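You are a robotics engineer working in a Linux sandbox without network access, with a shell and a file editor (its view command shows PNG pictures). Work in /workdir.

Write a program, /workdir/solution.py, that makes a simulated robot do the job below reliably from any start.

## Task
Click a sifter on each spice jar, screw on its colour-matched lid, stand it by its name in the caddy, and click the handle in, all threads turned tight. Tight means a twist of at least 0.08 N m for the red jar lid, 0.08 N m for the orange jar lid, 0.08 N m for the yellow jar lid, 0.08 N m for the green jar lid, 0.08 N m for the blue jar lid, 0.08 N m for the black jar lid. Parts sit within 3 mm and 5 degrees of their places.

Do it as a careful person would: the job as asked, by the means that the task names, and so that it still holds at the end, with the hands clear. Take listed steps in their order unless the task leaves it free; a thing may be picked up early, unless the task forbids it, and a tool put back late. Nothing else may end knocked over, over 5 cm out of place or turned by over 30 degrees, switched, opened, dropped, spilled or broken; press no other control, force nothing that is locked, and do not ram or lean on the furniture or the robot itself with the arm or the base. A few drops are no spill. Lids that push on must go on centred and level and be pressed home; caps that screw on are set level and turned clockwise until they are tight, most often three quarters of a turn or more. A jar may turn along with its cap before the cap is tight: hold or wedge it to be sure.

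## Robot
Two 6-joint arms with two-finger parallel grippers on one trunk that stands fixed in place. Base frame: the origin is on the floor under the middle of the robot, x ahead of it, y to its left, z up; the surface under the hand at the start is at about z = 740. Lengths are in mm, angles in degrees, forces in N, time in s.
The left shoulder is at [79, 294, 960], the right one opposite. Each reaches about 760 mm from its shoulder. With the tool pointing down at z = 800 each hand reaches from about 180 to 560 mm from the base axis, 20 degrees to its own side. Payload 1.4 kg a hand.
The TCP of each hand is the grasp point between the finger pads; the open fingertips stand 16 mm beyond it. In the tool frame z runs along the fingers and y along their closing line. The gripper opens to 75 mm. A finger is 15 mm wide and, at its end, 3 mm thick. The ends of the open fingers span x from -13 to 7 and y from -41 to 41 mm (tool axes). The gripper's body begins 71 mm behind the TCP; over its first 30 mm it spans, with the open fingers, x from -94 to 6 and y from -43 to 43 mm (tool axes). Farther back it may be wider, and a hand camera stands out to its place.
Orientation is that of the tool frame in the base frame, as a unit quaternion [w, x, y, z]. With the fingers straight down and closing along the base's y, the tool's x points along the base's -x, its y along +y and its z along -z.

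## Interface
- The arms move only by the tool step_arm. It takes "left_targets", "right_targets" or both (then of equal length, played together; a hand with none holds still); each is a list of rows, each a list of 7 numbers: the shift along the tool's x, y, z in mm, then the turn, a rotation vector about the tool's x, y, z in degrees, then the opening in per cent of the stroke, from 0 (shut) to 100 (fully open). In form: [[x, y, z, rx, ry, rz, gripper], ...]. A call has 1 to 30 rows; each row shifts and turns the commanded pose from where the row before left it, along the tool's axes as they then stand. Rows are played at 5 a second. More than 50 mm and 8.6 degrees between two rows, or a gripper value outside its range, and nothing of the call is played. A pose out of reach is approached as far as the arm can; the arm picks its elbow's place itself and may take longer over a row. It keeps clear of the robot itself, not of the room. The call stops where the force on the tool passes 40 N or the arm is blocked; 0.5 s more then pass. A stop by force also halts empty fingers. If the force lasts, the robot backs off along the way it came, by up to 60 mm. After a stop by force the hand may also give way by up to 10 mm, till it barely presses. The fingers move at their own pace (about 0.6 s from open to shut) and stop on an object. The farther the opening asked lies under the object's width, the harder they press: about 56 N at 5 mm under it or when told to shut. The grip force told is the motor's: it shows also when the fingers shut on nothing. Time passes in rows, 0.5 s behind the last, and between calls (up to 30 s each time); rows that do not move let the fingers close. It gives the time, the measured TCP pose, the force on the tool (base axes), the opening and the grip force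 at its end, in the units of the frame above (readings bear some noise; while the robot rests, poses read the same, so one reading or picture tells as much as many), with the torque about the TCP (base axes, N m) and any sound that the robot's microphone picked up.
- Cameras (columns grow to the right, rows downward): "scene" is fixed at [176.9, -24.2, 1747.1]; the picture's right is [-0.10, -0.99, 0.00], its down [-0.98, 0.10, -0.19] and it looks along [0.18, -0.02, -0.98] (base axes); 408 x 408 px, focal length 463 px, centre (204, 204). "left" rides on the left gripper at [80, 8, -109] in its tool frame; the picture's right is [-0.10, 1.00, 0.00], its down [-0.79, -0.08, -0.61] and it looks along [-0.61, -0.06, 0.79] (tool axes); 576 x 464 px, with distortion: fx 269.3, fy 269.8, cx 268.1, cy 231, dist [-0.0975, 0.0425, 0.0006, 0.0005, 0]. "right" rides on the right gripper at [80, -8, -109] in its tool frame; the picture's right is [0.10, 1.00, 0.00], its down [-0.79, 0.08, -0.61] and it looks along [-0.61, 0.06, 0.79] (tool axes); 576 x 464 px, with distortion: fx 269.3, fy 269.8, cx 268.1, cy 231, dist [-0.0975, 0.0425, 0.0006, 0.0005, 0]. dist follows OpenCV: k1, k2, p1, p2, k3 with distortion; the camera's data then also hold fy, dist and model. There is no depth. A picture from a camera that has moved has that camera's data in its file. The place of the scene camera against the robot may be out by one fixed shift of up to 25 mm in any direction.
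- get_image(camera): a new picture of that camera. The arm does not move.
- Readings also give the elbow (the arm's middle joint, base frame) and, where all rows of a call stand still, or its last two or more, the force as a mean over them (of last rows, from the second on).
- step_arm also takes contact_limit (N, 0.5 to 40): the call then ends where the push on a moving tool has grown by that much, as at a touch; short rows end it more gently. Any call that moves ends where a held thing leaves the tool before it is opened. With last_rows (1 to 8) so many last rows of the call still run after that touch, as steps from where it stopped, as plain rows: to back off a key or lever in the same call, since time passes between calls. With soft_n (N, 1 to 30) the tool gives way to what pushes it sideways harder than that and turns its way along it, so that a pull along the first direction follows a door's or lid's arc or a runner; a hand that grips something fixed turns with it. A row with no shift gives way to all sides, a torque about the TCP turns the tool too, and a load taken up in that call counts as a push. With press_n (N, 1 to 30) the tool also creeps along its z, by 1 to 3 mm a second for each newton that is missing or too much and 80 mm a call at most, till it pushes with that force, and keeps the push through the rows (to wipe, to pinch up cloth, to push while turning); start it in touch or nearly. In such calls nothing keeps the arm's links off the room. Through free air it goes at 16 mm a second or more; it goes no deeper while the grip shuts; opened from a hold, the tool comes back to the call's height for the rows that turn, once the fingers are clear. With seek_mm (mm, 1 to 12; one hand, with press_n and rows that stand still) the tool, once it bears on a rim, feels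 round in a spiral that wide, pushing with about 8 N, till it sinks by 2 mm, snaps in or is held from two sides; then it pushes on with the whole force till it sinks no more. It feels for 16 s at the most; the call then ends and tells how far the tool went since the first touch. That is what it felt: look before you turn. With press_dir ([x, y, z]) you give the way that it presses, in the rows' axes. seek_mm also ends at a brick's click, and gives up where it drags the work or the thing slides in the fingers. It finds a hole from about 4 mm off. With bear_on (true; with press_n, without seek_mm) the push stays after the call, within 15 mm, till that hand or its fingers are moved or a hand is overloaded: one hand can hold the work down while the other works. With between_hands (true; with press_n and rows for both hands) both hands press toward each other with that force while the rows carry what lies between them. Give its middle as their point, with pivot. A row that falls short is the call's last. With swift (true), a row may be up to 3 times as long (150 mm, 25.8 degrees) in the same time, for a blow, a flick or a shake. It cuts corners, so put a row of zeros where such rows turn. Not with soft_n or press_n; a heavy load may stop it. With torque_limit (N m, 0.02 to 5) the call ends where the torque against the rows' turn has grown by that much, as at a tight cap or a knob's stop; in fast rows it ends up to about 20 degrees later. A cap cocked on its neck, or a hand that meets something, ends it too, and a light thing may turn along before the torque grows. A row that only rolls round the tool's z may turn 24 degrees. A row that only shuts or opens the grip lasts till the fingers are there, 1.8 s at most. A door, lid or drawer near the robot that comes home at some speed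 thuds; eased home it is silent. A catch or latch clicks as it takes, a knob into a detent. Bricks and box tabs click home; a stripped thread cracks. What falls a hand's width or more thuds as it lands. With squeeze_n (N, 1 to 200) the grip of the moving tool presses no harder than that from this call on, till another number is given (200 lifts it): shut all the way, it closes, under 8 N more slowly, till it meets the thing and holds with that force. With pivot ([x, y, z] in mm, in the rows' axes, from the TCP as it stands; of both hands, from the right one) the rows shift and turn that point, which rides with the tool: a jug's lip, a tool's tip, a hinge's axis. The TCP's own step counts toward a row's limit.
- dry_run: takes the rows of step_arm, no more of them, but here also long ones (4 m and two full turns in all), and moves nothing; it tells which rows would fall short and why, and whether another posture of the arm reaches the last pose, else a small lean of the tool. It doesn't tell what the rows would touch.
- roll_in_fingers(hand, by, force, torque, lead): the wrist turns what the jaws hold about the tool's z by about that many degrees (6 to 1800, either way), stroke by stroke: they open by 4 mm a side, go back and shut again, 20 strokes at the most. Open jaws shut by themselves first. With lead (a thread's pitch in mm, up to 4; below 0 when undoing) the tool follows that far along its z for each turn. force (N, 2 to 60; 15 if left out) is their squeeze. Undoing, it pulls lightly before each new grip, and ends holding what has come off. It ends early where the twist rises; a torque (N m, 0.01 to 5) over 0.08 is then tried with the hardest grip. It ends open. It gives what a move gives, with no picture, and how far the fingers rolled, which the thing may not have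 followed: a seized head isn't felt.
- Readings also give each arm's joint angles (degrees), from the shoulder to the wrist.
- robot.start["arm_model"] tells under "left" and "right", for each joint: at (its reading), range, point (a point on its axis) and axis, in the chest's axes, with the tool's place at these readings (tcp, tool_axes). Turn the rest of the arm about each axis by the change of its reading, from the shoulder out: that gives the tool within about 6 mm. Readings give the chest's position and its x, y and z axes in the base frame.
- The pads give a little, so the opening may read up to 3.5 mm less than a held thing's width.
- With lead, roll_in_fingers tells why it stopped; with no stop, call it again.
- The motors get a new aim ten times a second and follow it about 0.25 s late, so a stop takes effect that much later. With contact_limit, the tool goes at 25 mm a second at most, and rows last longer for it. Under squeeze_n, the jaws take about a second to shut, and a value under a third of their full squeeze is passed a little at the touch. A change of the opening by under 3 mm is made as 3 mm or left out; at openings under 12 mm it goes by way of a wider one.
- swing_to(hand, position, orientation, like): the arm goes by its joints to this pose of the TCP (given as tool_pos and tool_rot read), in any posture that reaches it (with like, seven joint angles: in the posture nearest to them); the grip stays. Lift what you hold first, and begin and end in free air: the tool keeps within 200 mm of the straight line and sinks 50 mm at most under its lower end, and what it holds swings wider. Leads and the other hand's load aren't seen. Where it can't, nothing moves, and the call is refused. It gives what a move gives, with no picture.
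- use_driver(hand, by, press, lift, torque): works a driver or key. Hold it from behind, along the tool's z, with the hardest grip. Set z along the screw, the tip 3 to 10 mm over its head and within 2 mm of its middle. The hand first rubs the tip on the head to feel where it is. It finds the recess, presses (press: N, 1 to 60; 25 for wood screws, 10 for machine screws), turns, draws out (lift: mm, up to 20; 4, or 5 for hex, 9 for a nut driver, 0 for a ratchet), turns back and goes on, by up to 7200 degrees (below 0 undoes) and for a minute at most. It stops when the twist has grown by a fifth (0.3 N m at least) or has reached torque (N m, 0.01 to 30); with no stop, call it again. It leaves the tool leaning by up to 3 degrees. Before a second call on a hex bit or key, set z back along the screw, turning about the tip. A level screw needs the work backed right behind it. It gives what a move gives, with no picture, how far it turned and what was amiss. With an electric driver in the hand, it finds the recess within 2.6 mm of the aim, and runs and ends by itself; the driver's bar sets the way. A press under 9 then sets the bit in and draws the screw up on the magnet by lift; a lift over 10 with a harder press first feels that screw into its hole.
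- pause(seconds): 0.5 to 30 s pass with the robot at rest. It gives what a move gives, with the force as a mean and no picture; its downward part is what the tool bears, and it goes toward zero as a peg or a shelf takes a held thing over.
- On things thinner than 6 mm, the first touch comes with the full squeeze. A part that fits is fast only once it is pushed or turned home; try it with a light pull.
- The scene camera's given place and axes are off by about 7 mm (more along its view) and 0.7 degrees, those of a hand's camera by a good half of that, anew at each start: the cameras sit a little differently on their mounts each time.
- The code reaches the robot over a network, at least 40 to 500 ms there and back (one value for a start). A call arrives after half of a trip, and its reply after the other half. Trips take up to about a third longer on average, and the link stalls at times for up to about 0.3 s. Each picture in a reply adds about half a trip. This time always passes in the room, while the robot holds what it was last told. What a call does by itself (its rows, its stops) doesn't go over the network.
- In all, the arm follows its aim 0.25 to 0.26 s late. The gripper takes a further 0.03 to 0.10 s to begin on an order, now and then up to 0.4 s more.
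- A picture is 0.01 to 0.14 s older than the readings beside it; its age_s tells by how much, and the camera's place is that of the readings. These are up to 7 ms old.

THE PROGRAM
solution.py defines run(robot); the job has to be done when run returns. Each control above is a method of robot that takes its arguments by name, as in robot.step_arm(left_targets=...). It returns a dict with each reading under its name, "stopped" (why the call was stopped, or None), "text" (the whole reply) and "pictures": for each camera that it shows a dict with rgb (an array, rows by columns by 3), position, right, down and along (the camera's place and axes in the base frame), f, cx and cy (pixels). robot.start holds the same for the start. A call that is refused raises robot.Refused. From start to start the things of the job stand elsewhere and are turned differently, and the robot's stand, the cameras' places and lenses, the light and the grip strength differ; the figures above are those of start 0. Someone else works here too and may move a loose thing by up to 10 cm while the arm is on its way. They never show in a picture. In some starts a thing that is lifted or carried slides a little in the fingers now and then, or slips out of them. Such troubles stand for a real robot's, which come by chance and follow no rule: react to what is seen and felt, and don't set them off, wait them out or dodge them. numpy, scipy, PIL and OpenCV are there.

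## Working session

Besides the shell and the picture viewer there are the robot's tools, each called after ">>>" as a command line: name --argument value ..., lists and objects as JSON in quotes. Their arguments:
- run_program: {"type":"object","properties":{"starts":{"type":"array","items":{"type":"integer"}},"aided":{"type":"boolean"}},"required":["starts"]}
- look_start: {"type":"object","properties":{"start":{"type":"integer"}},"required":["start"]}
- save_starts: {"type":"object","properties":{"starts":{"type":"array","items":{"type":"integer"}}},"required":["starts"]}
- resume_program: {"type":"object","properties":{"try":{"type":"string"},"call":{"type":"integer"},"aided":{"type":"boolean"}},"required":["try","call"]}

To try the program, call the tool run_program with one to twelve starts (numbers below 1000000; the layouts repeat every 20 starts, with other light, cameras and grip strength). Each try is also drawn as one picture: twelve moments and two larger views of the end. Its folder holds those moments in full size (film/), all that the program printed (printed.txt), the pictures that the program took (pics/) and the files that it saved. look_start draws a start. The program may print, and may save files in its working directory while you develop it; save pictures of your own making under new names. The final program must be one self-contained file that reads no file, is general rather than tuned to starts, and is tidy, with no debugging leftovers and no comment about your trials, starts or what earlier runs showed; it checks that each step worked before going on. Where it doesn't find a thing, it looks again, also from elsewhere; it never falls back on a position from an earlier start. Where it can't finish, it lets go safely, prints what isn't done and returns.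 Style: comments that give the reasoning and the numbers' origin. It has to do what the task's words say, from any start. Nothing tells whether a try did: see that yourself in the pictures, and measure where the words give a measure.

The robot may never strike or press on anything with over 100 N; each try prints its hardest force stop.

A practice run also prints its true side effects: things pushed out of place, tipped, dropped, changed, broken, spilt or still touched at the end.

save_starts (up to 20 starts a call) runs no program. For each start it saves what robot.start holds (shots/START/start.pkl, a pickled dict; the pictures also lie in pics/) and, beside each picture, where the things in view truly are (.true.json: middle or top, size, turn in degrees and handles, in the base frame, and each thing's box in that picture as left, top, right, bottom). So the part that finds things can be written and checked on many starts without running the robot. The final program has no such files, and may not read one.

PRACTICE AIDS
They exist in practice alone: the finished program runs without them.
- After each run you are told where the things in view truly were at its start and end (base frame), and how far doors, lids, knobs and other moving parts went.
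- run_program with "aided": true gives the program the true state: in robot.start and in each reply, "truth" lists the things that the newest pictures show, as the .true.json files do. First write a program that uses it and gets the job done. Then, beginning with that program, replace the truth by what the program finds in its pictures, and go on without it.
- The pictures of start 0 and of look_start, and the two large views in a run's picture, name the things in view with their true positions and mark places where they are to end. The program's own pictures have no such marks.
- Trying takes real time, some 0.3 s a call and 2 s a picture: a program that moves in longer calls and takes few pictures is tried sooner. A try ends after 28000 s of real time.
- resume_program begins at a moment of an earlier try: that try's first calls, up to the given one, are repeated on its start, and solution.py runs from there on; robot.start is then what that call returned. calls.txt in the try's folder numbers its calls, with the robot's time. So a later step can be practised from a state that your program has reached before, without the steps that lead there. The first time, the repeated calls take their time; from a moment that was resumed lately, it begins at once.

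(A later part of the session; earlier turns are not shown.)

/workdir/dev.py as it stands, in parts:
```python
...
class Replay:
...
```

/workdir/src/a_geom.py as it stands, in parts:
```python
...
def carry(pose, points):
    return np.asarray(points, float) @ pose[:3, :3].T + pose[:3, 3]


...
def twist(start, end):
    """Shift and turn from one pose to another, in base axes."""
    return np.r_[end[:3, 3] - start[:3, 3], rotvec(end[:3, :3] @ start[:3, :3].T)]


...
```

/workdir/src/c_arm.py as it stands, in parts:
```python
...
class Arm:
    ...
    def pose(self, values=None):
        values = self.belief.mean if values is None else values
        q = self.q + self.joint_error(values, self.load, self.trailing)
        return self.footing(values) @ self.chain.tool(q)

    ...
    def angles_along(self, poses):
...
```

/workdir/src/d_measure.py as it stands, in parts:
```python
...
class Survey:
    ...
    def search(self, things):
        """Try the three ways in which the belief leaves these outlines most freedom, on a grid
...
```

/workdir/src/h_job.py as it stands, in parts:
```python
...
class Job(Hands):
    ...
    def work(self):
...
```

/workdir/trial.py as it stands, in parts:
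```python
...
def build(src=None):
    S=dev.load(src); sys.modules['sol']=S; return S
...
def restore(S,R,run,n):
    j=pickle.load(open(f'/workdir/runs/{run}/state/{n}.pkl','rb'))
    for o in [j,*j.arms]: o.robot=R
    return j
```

View /workdir/v/a.png

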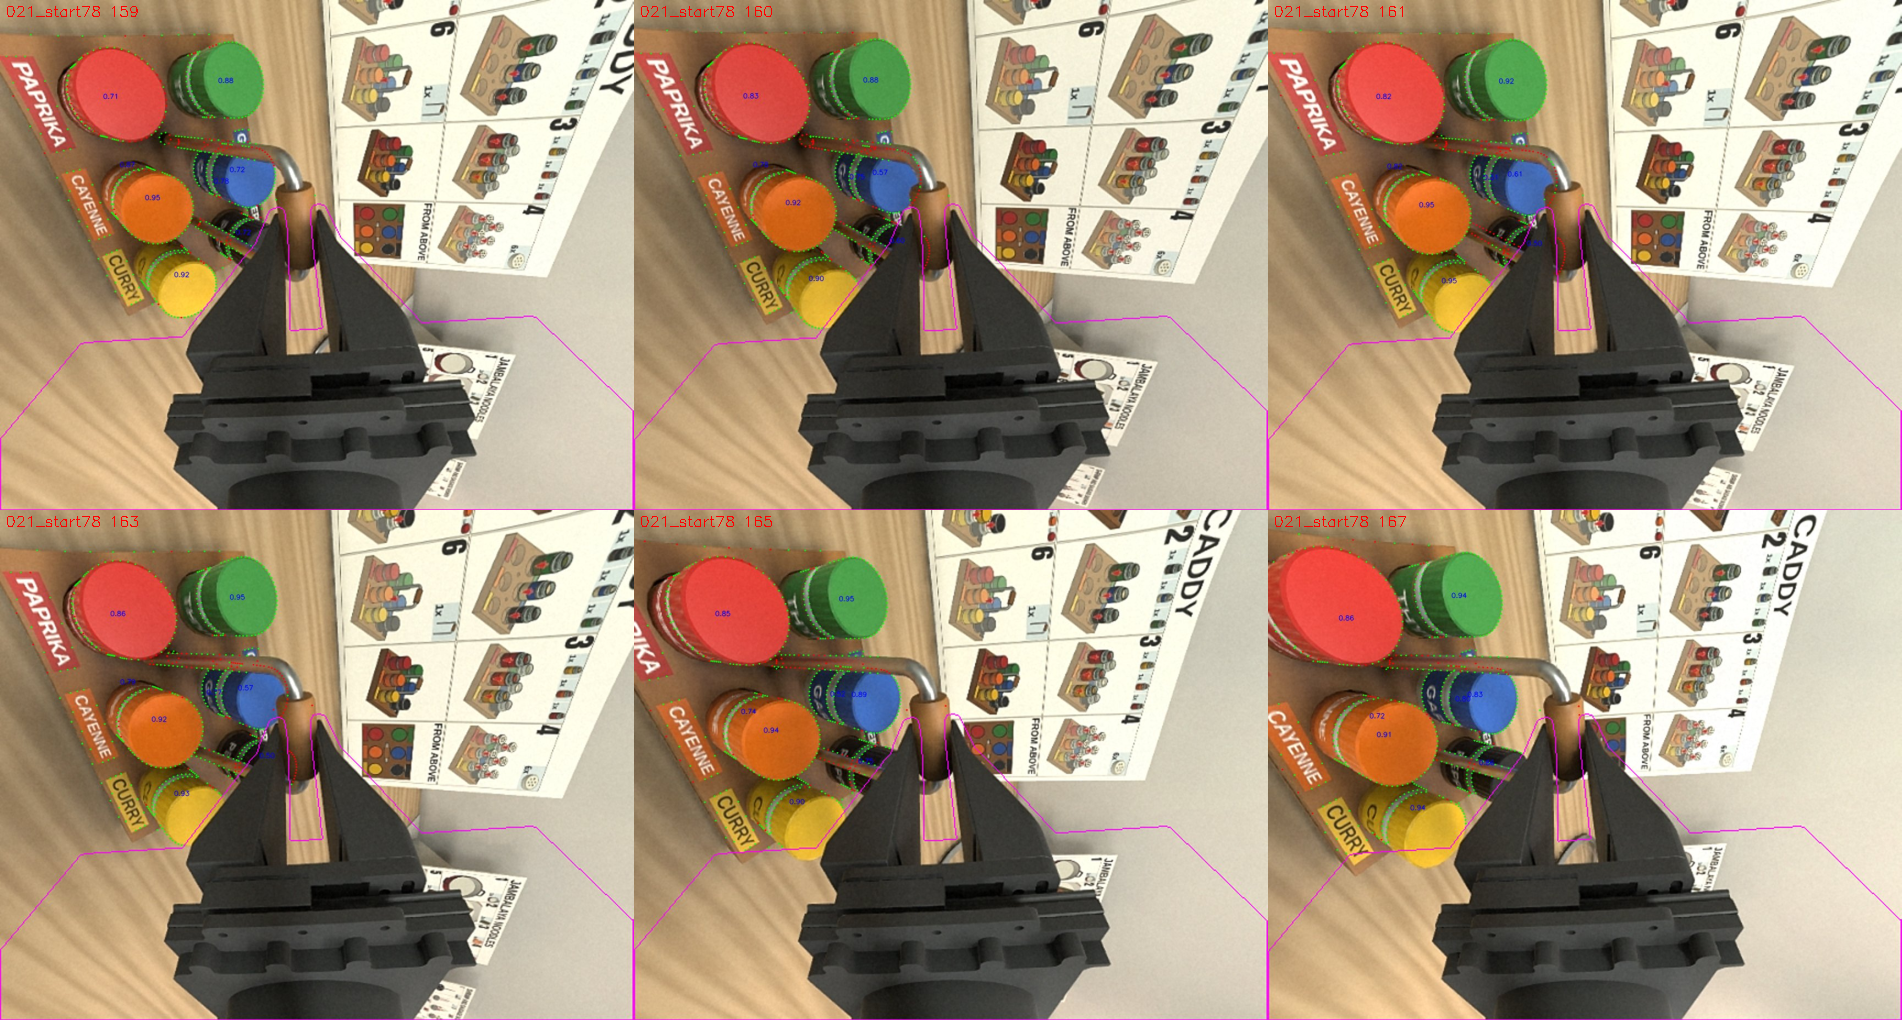

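```bash
cd /workdir; cat > t25.py <<'E'
import glob,re,sys,numpy as np
for f in sorted(glob.glob(f'runs/{sys.argv[1]}_*/log.txt')):
    L=open(f).read().split('\n'); on=False; s=''
    for l in L:
        if '] fit_handle' in l: on=True; s+='\n   '+l.split()[2]+' '
        if not on: continue
        m=re.search(r'clasped.*local \[(.*)\]',l)
        if m: x,y,z=map(float,m.group(1).split()); s+='lean %.0f pitch %.0f: '%(np.degrees(np.arcsin(y/135.5)),np.degrees(np.arctan2(x+1,z-8)))
        m=re.search(r'held (\S+) d\[(.*?)\]',l)
        if m: v=list(map(float,m.group(2).split())); s+='(%s %.0f) '%(m.group(1)[1:],np.linalg.norm(v[:3]))
        m=re.search(r'settled \[(.*?)\] rot \[(.*?)\]',l)
        if m and 'lean' in s.split('\n')[-1]: v=list(map(float,m.group(1).split())); s+='m%.1f/%s '%(np.hypot(*v[:2]),m.group(2).split()[2])
        m=re.search(r'bear F=(\d+).*z=(\S+)',l)
        if m: s+='B%s@%s%s '%(m.group(1),m.group(2),'!' if 'snap' in l else '')
        if 'put_back' in l: s+='BACK '
        if 'Setback' in l: s+='SB '
    print(f[5:16],'\n'.join(x[:330] for x in s.split('\n')[:5]))
E
python t25.py '02[01]'
```

```text
020_start60 
   L lean -24 pitch -1: (.76 1) (.60 0) m0.7/-0.2 B4@10.0 B0@9.6 B0@8.1! 
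020_start61 
   L lean -28 pitch 33: (.66 1) (.66 0) SB BACK (.65 0) SB BACK (.68 2) (.64 1) m2.9/-0.1 B4@4.4 
   L lean 30 pitch 30: (.65 1) (.66 0) m1.7/0. B4@9.4 B0@7.8! 
020_start62 
   L lean -17 pitch 8: (.51 2) (.57 1) m1.2/-0.1 B4@8.9 B0@7.2! 
020_start63 
020_start64 
   L lean -29 pitch 12: SB BACK (.07 0) (.57 17) (.56 1) SB BACK (.63 1) SB BACK (.54 1) SB BACK (.58 1) SB BACK SB BACK SB BACK SB BACK (.11 0) (.58 14) SB BACK (.71 1) (.55 1) m5.0/0.4 B4@22.5 (.53 0) SB BACK (.54 1) (.50 0) m5.4/0.4 B4@22.8 (.53 1) m5.4/-0.6 B4@22.3 (.58 2) SB BACK (.62 1) (.59 1) m6.4/-0.3 B4@23.7 (.59 1) m5
020_start65 
   R lean 54 pitch 29: (.70 2) (.77 0) m0.2/0.2 B4@9.9 B0@8.2! 
020_start66 
020_start67 
020_start68 
   L lean 55 pitch 28: (.77 0) (.84 0) m1.1/0.3 B4@10.4 B0@9.1! 
020_start69 
020_start70 
020_start71 
   L lean 6 pitch 9: (.63 1) (.54 0) m0.5/0.2 B4@8.8 B0@8.0! 
021_start72 
   L lean -34 pitch 12: (.81 1) (.72 0) (.65 1) m0.0/0.2 (.19 0) (.60 7) m1.4/-0.5 (.27 0) (.64 12) m0.4/-0.3 B8@9.8 B0@8.6 B0@7.3! 
021_start73 
021_start74 
   L lean 45 pitch 19: (.84 2) (.74 1) (.76 1) m0.3/-0.1 B8@10.2 B0@9.7 B0@8.7! 
021_start75 
021_start76 
   L lean 3 pitch 18: (.65 1) (.51 0) (.46 0) (.52 7) m0.6/0.2 (.50 1) m0.9/-0.1 (.51 1) m0.7/0.4 (.51 3) m0.3/-0.1 (.54 2) m1.4/0.3 (.58 2) m1.5/0.5 (.55 1) m1.3/0.1 (.55 0) m0.8/0.2 SB BACK (.49 1) (.52 0) (.53 0) (.63 0) m1.1/0. (.54 1) m0.2/0.3 (.58 1) m2.3/-0.3 (.53 1) m0.5/0. (.61 2) m0.9/-0.4 (.54 1) m0.5/-0.4 (.53 2) m1.
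   L SB 
021_start77 
021_start78 
   L lean -9 pitch 15: (.57 1) SB (.67 2) BACK SB BACK SB BACK SB BACK SB BACK SB BACK SB BACK SB BACK SB BACK SB BACK SB BACK SB BACK SB BACK (.67 1) (.70 1) (.63 1) m1.5/0.1 B8@4.4 
   L SB 
   L lean -42 pitch -7: (.85 4) (.78 2) (.75 1) m0.9/0.3 (.51 2) m0.7/-0.7 (.21 0) (.77 20) m1.8/0.3 (.76 3) m2.4/0.3 (.52 5) m0.3/-0.1 (.65 7) m0.6/0.1 (.80 8) m2.2/0.3 (.71 4) m3.0/0.3 SB BACK (.83 3) (.87 1) (.83 0) m0.6/0.4 B8@0.1 
   L SB 
021_start79 
   L lean -42 pitch 4: (.79 1) (.64 0) (.55 0) m1.0/-0.6 (.15 0) (.55 12) m0.4/0. B8@8.5 B0@9.2 B0@7.4! 
021_start80 
   L lean -24 pitch -1: (.62 1) (.45 1) (.43 2) (.44 2) SB BACK (.62 1) (.60 1) (.53 1) m0.2/-0.2 (.19 0) (.59 13) m3.3/-0.7 (.53 1) m1.6/0.2 B8@6.0 
   L lean 12 pitch -13: (.10 0) (.11 0) (.47 40) SB BACK (.52 4) (.49 1) (.52 0) SB (.00 0) BACK (.45 1) (.42 1) (.49 8) SB BACK (.25 0) (.30 0) (.31 0) SB BACK (.45 29) (.45 2) (.44 1) SB BACK (.50 1) (.17 0) (.14 0) (.14 0) SB BACK (.48 16) (.48 1) (.51 1) (.17 0) (.13 0) (.15 0) SB BACK (.41 12) (.55 1) (.21 0) (.21 0) (.21 0
021_start81 
   L lean 30 pitch 31: (.88 2) (.80 0) (.84 1) m0.6/0.1 B8@10.3 B0@9.7 B0@8.6! 
021_start82 
   L lean -24 pitch 2: (.68 1) (.67 1) (.67 1) m1.4/-0.2 B8@9.4 B0@7.9! 
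021_start83 
   L lean -27 pitch 15: (.72 2) (.49 2) (.42 1) (.47 0) SB BACK (.72 1) (.78 1) (.78 1) m0.8/-0.1 B8@5.3 
   L lean -26 pitch 14: (.71 1) (.49 1) (.49 2) (.51 2) (.35 0) (.43 2) (.40 2) SB BACK (.71 4) (.81 1) (.78 2) m0.9/0. (.70 4) m1.0/-0.7 B8@1.8 
   L lean -60 pitch -9: (.76 1) (.78 1) (.77 0) m0.8/0.1 (.74 1) m0.1/-0.3 B8@8.3 B0@9.0 B0@7.7! 
```

```bash
cd /workdir; grep -n "def insert" -A28 src_bak_0820/h_job.py; cat rv.py; cat t22.py
```

```text
131:    def insert(self, arm, goal, seat, mouth, depth):
132-        """Lower the held thing into or over something. goal gives the tool's pose for a height of
133-        its underside; it has gone in once it sinks from mouth to near depth under a light push."""
134-        self.travel(arm, goal(mouth + 20))
135-        self.expect(arm, seat)
136-        arm.heard = ""
137-        for attempt in range(8):
138-            point = arm.held.local()[:3, 3]
139-            arm.slide(goal(mouth + 4), mm=5)
140-            self.expect(arm, seat)
141-            # If it keeps landing on the rim, the picture misleads: feel round it in a widening spiral.
142-            aside = level(137.5 * attempt, 0.8 * np.sqrt(max(attempt - 1, 0)))
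143-            arm.settle(shifted(goal(mouth + 3), aside), point, 0.6, tries=4)
144-            arm.steer(shifted(goal(depth), aside), point, mm=1.5)
145-            arm.bear([goal(depth)] * 2, [2, 4], point, rest=1)
146-            if arm.miss(goal(depth), point)[2] < (mouth - depth) / 2:
147-                return
148-            arm.take(arm.held, WEIGHT[arm.held.kind])
149-        raise Setback(f"the {arm.held} keeps landing on the rim of the {seat}")
150-
151-    def press_home(self, arm, pose, forces):
152-        """Push harder and harder until something clicks. Each push rises and falls within one call,
153-        since the controller takes a hand that stays far short of its aim for blocked."""
154-        for force in forces:
155-            if not arm.has_clicked():
156-                with contextlib.suppress(Setback):
157-                    arm.bear([pose] * len(PULSE), force * PULSE, arm.held.local()[:3, 3])
158-        return arm.has_clicked()
159-
"""replay a run with its own source; returns the job and all surveys"""
from dev import *
import trial, copy
def replay(run,mode=None,src=None,stop=10**9,log=os.devnull,on=None):
    S=trial.build(src or open(f'/workdir/runs/{run}/src.py').read()); R=Replay(run,stop); out=[]
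    trial.instrument(S,R,open(log,'w'),pics=False,snap=False)
    st=S.Room.study
    def study(s,sv):
        r=st(s,sv); out.append((sv,{t:t.pose() for t in s.known}))
        if on: on(S,s,sv,R)
        return r
    S.Room.study=study; j=S.Job(R)
    try: (mode or (lambda j:j.work()))(j)
    except End: pass
    return S,j,out
def handle_mode(j):
    S=sys.modules['sol']; j.get_bearings(); t=j.caddy.pose()@S.frame(S.UP*S.HANDLE_FLOOR)
    o=[(mm,a,g,tt) for a in j.arms for mm,g,tt in j.handle_grasps(a,t)]
    try: j.fit_handle(*max(o,key=lambda o:o[0])[1:])
    except Exception: pass
def state_at(run,n,mode=None):
    S,j,out=replay(run,mode,stop=n+1)
    for o in [j,*j.arms]: o.robot=None
    os.makedirs(f'/workdir/runs/{run}/state',exist_ok=True); pickle.dump(j,open(f'/workdir/runs/{run}/state/{n}.pkl','wb'))
import sys,trial,dev,numpy as np,copy
run=sys.argv[1]; n=int(sys.argv[2]); a0,a1=int(sys.argv[3]),int(sys.argv[4])
S=trial.build(open(f'runs/{run}/src.py').read()); S.print=lambda *a:None
R=dev.Replay(run); R.n=n; R.kk=sum(c[0]=='get_image' for c in R.c[:n+1])-1
j=trial.restore(S,R,run,n)
sd=S.Arm.send
def send(a,aims,rest=0,**o):
    sd(a,aims,rest,**o)
    if a0<=R.n<=a1: print(R.n,len(aims),'aim',a.chain.solve(a.aim),'q-aim',a.q-a.chain.solve(a.aim),'droop',a.droop,'fr',a.friction,a.reply[a.hand+'_torque'])
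S.Arm.send=send
R.stop=a1+1
try: j.work()
except dev.End: pass
```

```bash
cd /workdir; cat > t26.py <<'E'
import sys,trial,dev,numpy as np,glob,re
for run in sys.argv[1:]:
    L=open(f'runs/{run}/log.txt').read()
    m=re.search(r'\[(\d+)\|\d+\] fit_handle',L)
    if not m: continue
    n=int(m.group(1))
    S=trial.build(open(f'runs/{run}/src.py').read()); S.print=lambda *a:None
    R=dev.Replay(run); R.n=n; R.kk=sum(c[0]=='get_image' for c in R.c[:n+1])-1
    j=trial.restore(S,R,run,n); print(run)
    st=S.Arm.steer; cnt=[0]
    def steer(a,goal,point,mm=2.0,rest=0):
        f0=a.force.copy(); q0=a.q.copy(); w=a.angles_along([goal])[0]
        st(a,goal,point,mm,rest)
        if mm==1.5:
            c=np.linalg.inv(j.caddy.pose()); tip=S.carry(a.pose(),point)
            print('  ',R.n,'tip in caddy',S.carry(c,tip).round(1),'rot',(c[:3,:3]@S.twist(goal,a.pose())[3:]).round(1),'df',(c[:3,:3]@(a.force-f0)).round(1),'want',(w-q0).round(1),'q err',(a.q-w).round(1)); cnt[0]+=1
            if cnt[0]>3: raise dev.End
    S.Arm.steer=steer
    try: j.work()
    except dev.End: pass
E
OMP_NUM_THREADS=1 python t26.py 020_start{60,61,62,65,68,71} 021_start{72,74,76,78,79,80,81,82,83} 2>&1 | cut -c1-220
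```

```text
020_start60
   669 tip in caddy [ 1.1 -1.1  9.8] rot [-0.1  0.4 -0. ] df [-3.6 -6.3  2.4] want [ 0.3  0.2  5.2 -5.6  0.5  0.3] q err [-0.3 -0.3  0.3 -0.3 -0.4 -0.2]
020_start61
   703 tip in caddy [ 11.7 218.7   6.2] rot [ 0.2  0.5 -0.3] df [-4.9 -2.1 -0. ] want [ 0.  -0.8  6.  -5.8 -0.3  0.4] q err [-0.1  0.6 -1.9  2.   0.2 -0.6]
   724 tip in caddy [-0.3  0.7 12.1] rot [-0.2 -0.3  0.2] df [4.8 0.9 1.1] want [ 0.1  0.7  4.9 -5.4 -0.   0.1] q err [-0.2 -0.7  0.8 -0.5 -0.2  0.2]
020_start62
   974 tip in caddy [ 0.3 -0.1  8.8] rot [-0.3  0.7 -0.5] df [2.2 2.9 2.9] want [-0.2 -1.1  7.3 -6.9 -0.2  0. ] q err [ 0.3  1.  -1.7  1.4  0.4 -0.4]
020_start65
   735 tip in caddy [ 0.6 -0.6 10.1] rot [-0.5 -0.1  0.3] df [1.8 0.7 2. ] want [ 0.5  3.1  2.  -5.2  0.7  0. ] q err [-0.3 -0.4 -0.1  0.6 -0.8 -0. ]
020_start68
   863 tip in caddy [ 2.2 -2.6 15.6] rot [-0.8 -0.7  0.2] df [2.7 0.5 2. ] want [ 0.1  1.7  2.6 -4.5 -0.1 -0.2] q err [-0.3 -0.7  0.9 -1.4 -0.4  1. ]
020_start71
   672 tip in caddy [-1.  -0.5 11.6] rot [-0.1 -0.1  0.5] df [0.1 1.2 1.3] want [ 0.1 -0.2  5.5 -5.5  0.  -0.1] q err [-0.2  0.4 -1.3  1.1 -0.   0.4]
021_start72
   634 tip in caddy [ 0.3  7.  28. ] rot [ 2.  -1.2  0.4] df [1.8 1.2 6.1] want [ 0.1  1.2  3.3 -4.2 -0.  -0.2] q err [-0.1 -2.4  1.1 -0.8  1.  -0.3]
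   642 tip in caddy [ 2.2 17.4 27.8] rot [ 2.1 -1.1  0.3] df [0.8 1.5 6. ] want [ 0.3  0.7  4.7 -5.6  0.8  0.4] q err [-0.3 -1.8  0.4 -0.8  1.1 -0.6]
   648 tip in caddy [ 3.4 15.4 19.2] rot [ 0.9 -0.6 -0.2] df [3. 3. 3.] want [ 0.   0.8  4.1 -5.3  0.1  0.3] q err [-0.  -1.2  0.6 -0.5  0.2 -0.5]
021_start74
   776 tip in caddy [-0.9 -0.3 11.9] rot [-0.2 -0.2 -0. ] df [1.3 0.4 0.3] want [ 0.1  0.3  5.2 -5.9  0.1  0.2] q err [-0.  -0.4  0.3 -0.2 -0.2  0.2]
021_start76
   747 tip in caddy [ 9.   2.2 29.9] rot [ 0.7 -0.5  0.6] df [ 0.1  3.3 11.2] want [ 0.1 -0.6  6.5 -6.6 -0.1 -0.1] q err [ 0.2 -1.3 -2.7  2.9 -0.1  0.6]
   754 tip in caddy [ 1.   0.9 30.2] rot [ 1.1 -1.5  0.9] df [0.2 1.7 8.5] want [ 0.5  0.8  3.9 -4.7  0.7  0.5] q err [-0.6 -3.   0.4  0.8 -0.8  0.6]
   761 tip in caddy [ 2.6  3.3 28.8] rot [ 0.7 -0.5  0.8] df [1.5 2.7 9.8] want [ 0.  -0.2  5.8 -5.8 -0.  -0.5] q err [-0.1 -1.4 -2.3  2.5  0.   0.8]
   767 tip in caddy [ 2.2  1.8 28.8] rot [0.9 0.4 0.1] df [-0.1  0.8  9.7] want [-0.6  0.1  5.6 -5.8 -0.9 -0.4] q err [ 0.6 -1.2 -2.2  2.6  0.9  0.7]
021_start78
   735 tip in caddy [-206.5   66.9    4.7] rot [-0.1  0.4  0.1] df [ 1.6 -2.7  0.6] want [-0.2 -0.2  4.3 -4.1 -0.4 -0.3] q err [ 0.2  0.3 -0.7  0.5  0.5  0.2]
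   761 tip in caddy [ 0.5  7.6 27.1] rot [ 1.8 -0.7  0.9] df [-1. -2.  5.] want [ 0.2  2.2  3.  -4.9  0.2 -0.3] q err [-0.1 -1.4 -1.2  0.9  1.   0.4]
   768 tip in caddy [-2.  12.8 26.2] rot [ 2.  -0.1 -0.1] df [-0.2 -0.9  6.5] want [ 0.3  1.5  3.8 -5.6  1.   0.7] q err [-0.4 -1.2 -0.7 -0.4  0.8 -1.3]
   776 tip in caddy [ 3.8 29.5 28.2] rot [ 2.  -0.7  0.5] df [-1.4 -2.3  6.4] want [ 0.2  2.3  2.6 -5.4  0.4 -0.5] q err [-0.1 -1.3 -0.8 -0.1  0.8 -0.3]
021_start79
   771 tip in caddy [ 0.2 10.6 27.4] rot [ 2.8 -0.2 -0.4] df [-0.3 -1.8  5.4] want [-0.1  1.1  3.2 -4.3  0.2  0.7] q err [ 0.1 -2.   1.2 -2.   1.4 -1.4]
   778 tip in caddy [ 0.5 14.7 12.8] rot [ 0.2 -0.2  0.3] df [-1.2  1.2  1.5] want [ 0.1  1.3  3.1 -4.5  0.2  0. ] q err [-0.1  0.  -0.9  0.6  0.1  0.1]
021_start80
   700 tip in caddy [208.  -22.9  20.5] rot [-2.6 -0.4  0.1] df [-0.5 -1.   8.3] want [ 0.2  1.1  3.4 -4.5  0.2  0.3] q err [-0.1 -0.9 -1.5 -0.2  0.6 -0.2]
   714 tip in caddy [206.2  -6.3   4.7] rot [0.7 0.2 0.3] df [-0.4 -0.6  3.2] want [ 0.3  1.   3.8 -5.4  0.3 -0.1] q err [-0.4  0.2 -1.   1.5 -0.2  0.1]
021_start81
   810 tip in caddy [ 0.5 -1.2 11.6] rot [-0.3 -0.1  0.4] df [1.4 0.7 0.3] want [ 0.1  0.6  4.5 -5.2  0.  -0.1] q err [-0.  -0.5  0.4 -0.3 -0.   0.6]
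021_start82
   685 tip in caddy [ 1.2  1.1 11.4] rot [ 0.1 -0.7 -0.2] df [-0.5 -0.2  0.9] want [ 0.4  0.7  4.2 -4.9  0.7  0.2] q err [-0.4 -0.8  0.9 -0.7 -0.6 -0.3]
021_start83
   727 tip in caddy [-213.4  101.3    5.5] rot [ 0.4 -0.3 -0.2] df [0.2 4.7 2.6] want [ 0.1  1.1  3.1 -4.1  0.2  0.1] q err [-0.  -1.   1.6 -1.1 -0.2 -0. ]
   757 tip in caddy [-210.7  106.1   19.9] rot [ 1.3  0.  -0. ] df [-0.8 -0.4  3.8] want [-0.3  0.4  4.1 -5.  -0.6  0.1] q err [ 0.4 -1.1 -0.9  0.7  0.5  0. ]
   764 tip in caddy [-214.6  105.3    6.5] rot [ 0.   0.1 -0.2] df [0.1 2.9 0.3] want [ 0.   0.1  5.1 -6.2  0.1  0.9] q err [ 0.1 -0.  -0.5  0.6  0.  -0.2]
   785 tip in caddy [ 2.6  5.6 28.2] rot [ 1.5 -0.6  0.7] df [-0.6 -2.5  4.1] want [ 0.2  1.9  2.3 -4.1  0.3 -0.1] q err [-0.  -1.  -1.8  1.6  1.1  0.2]
```

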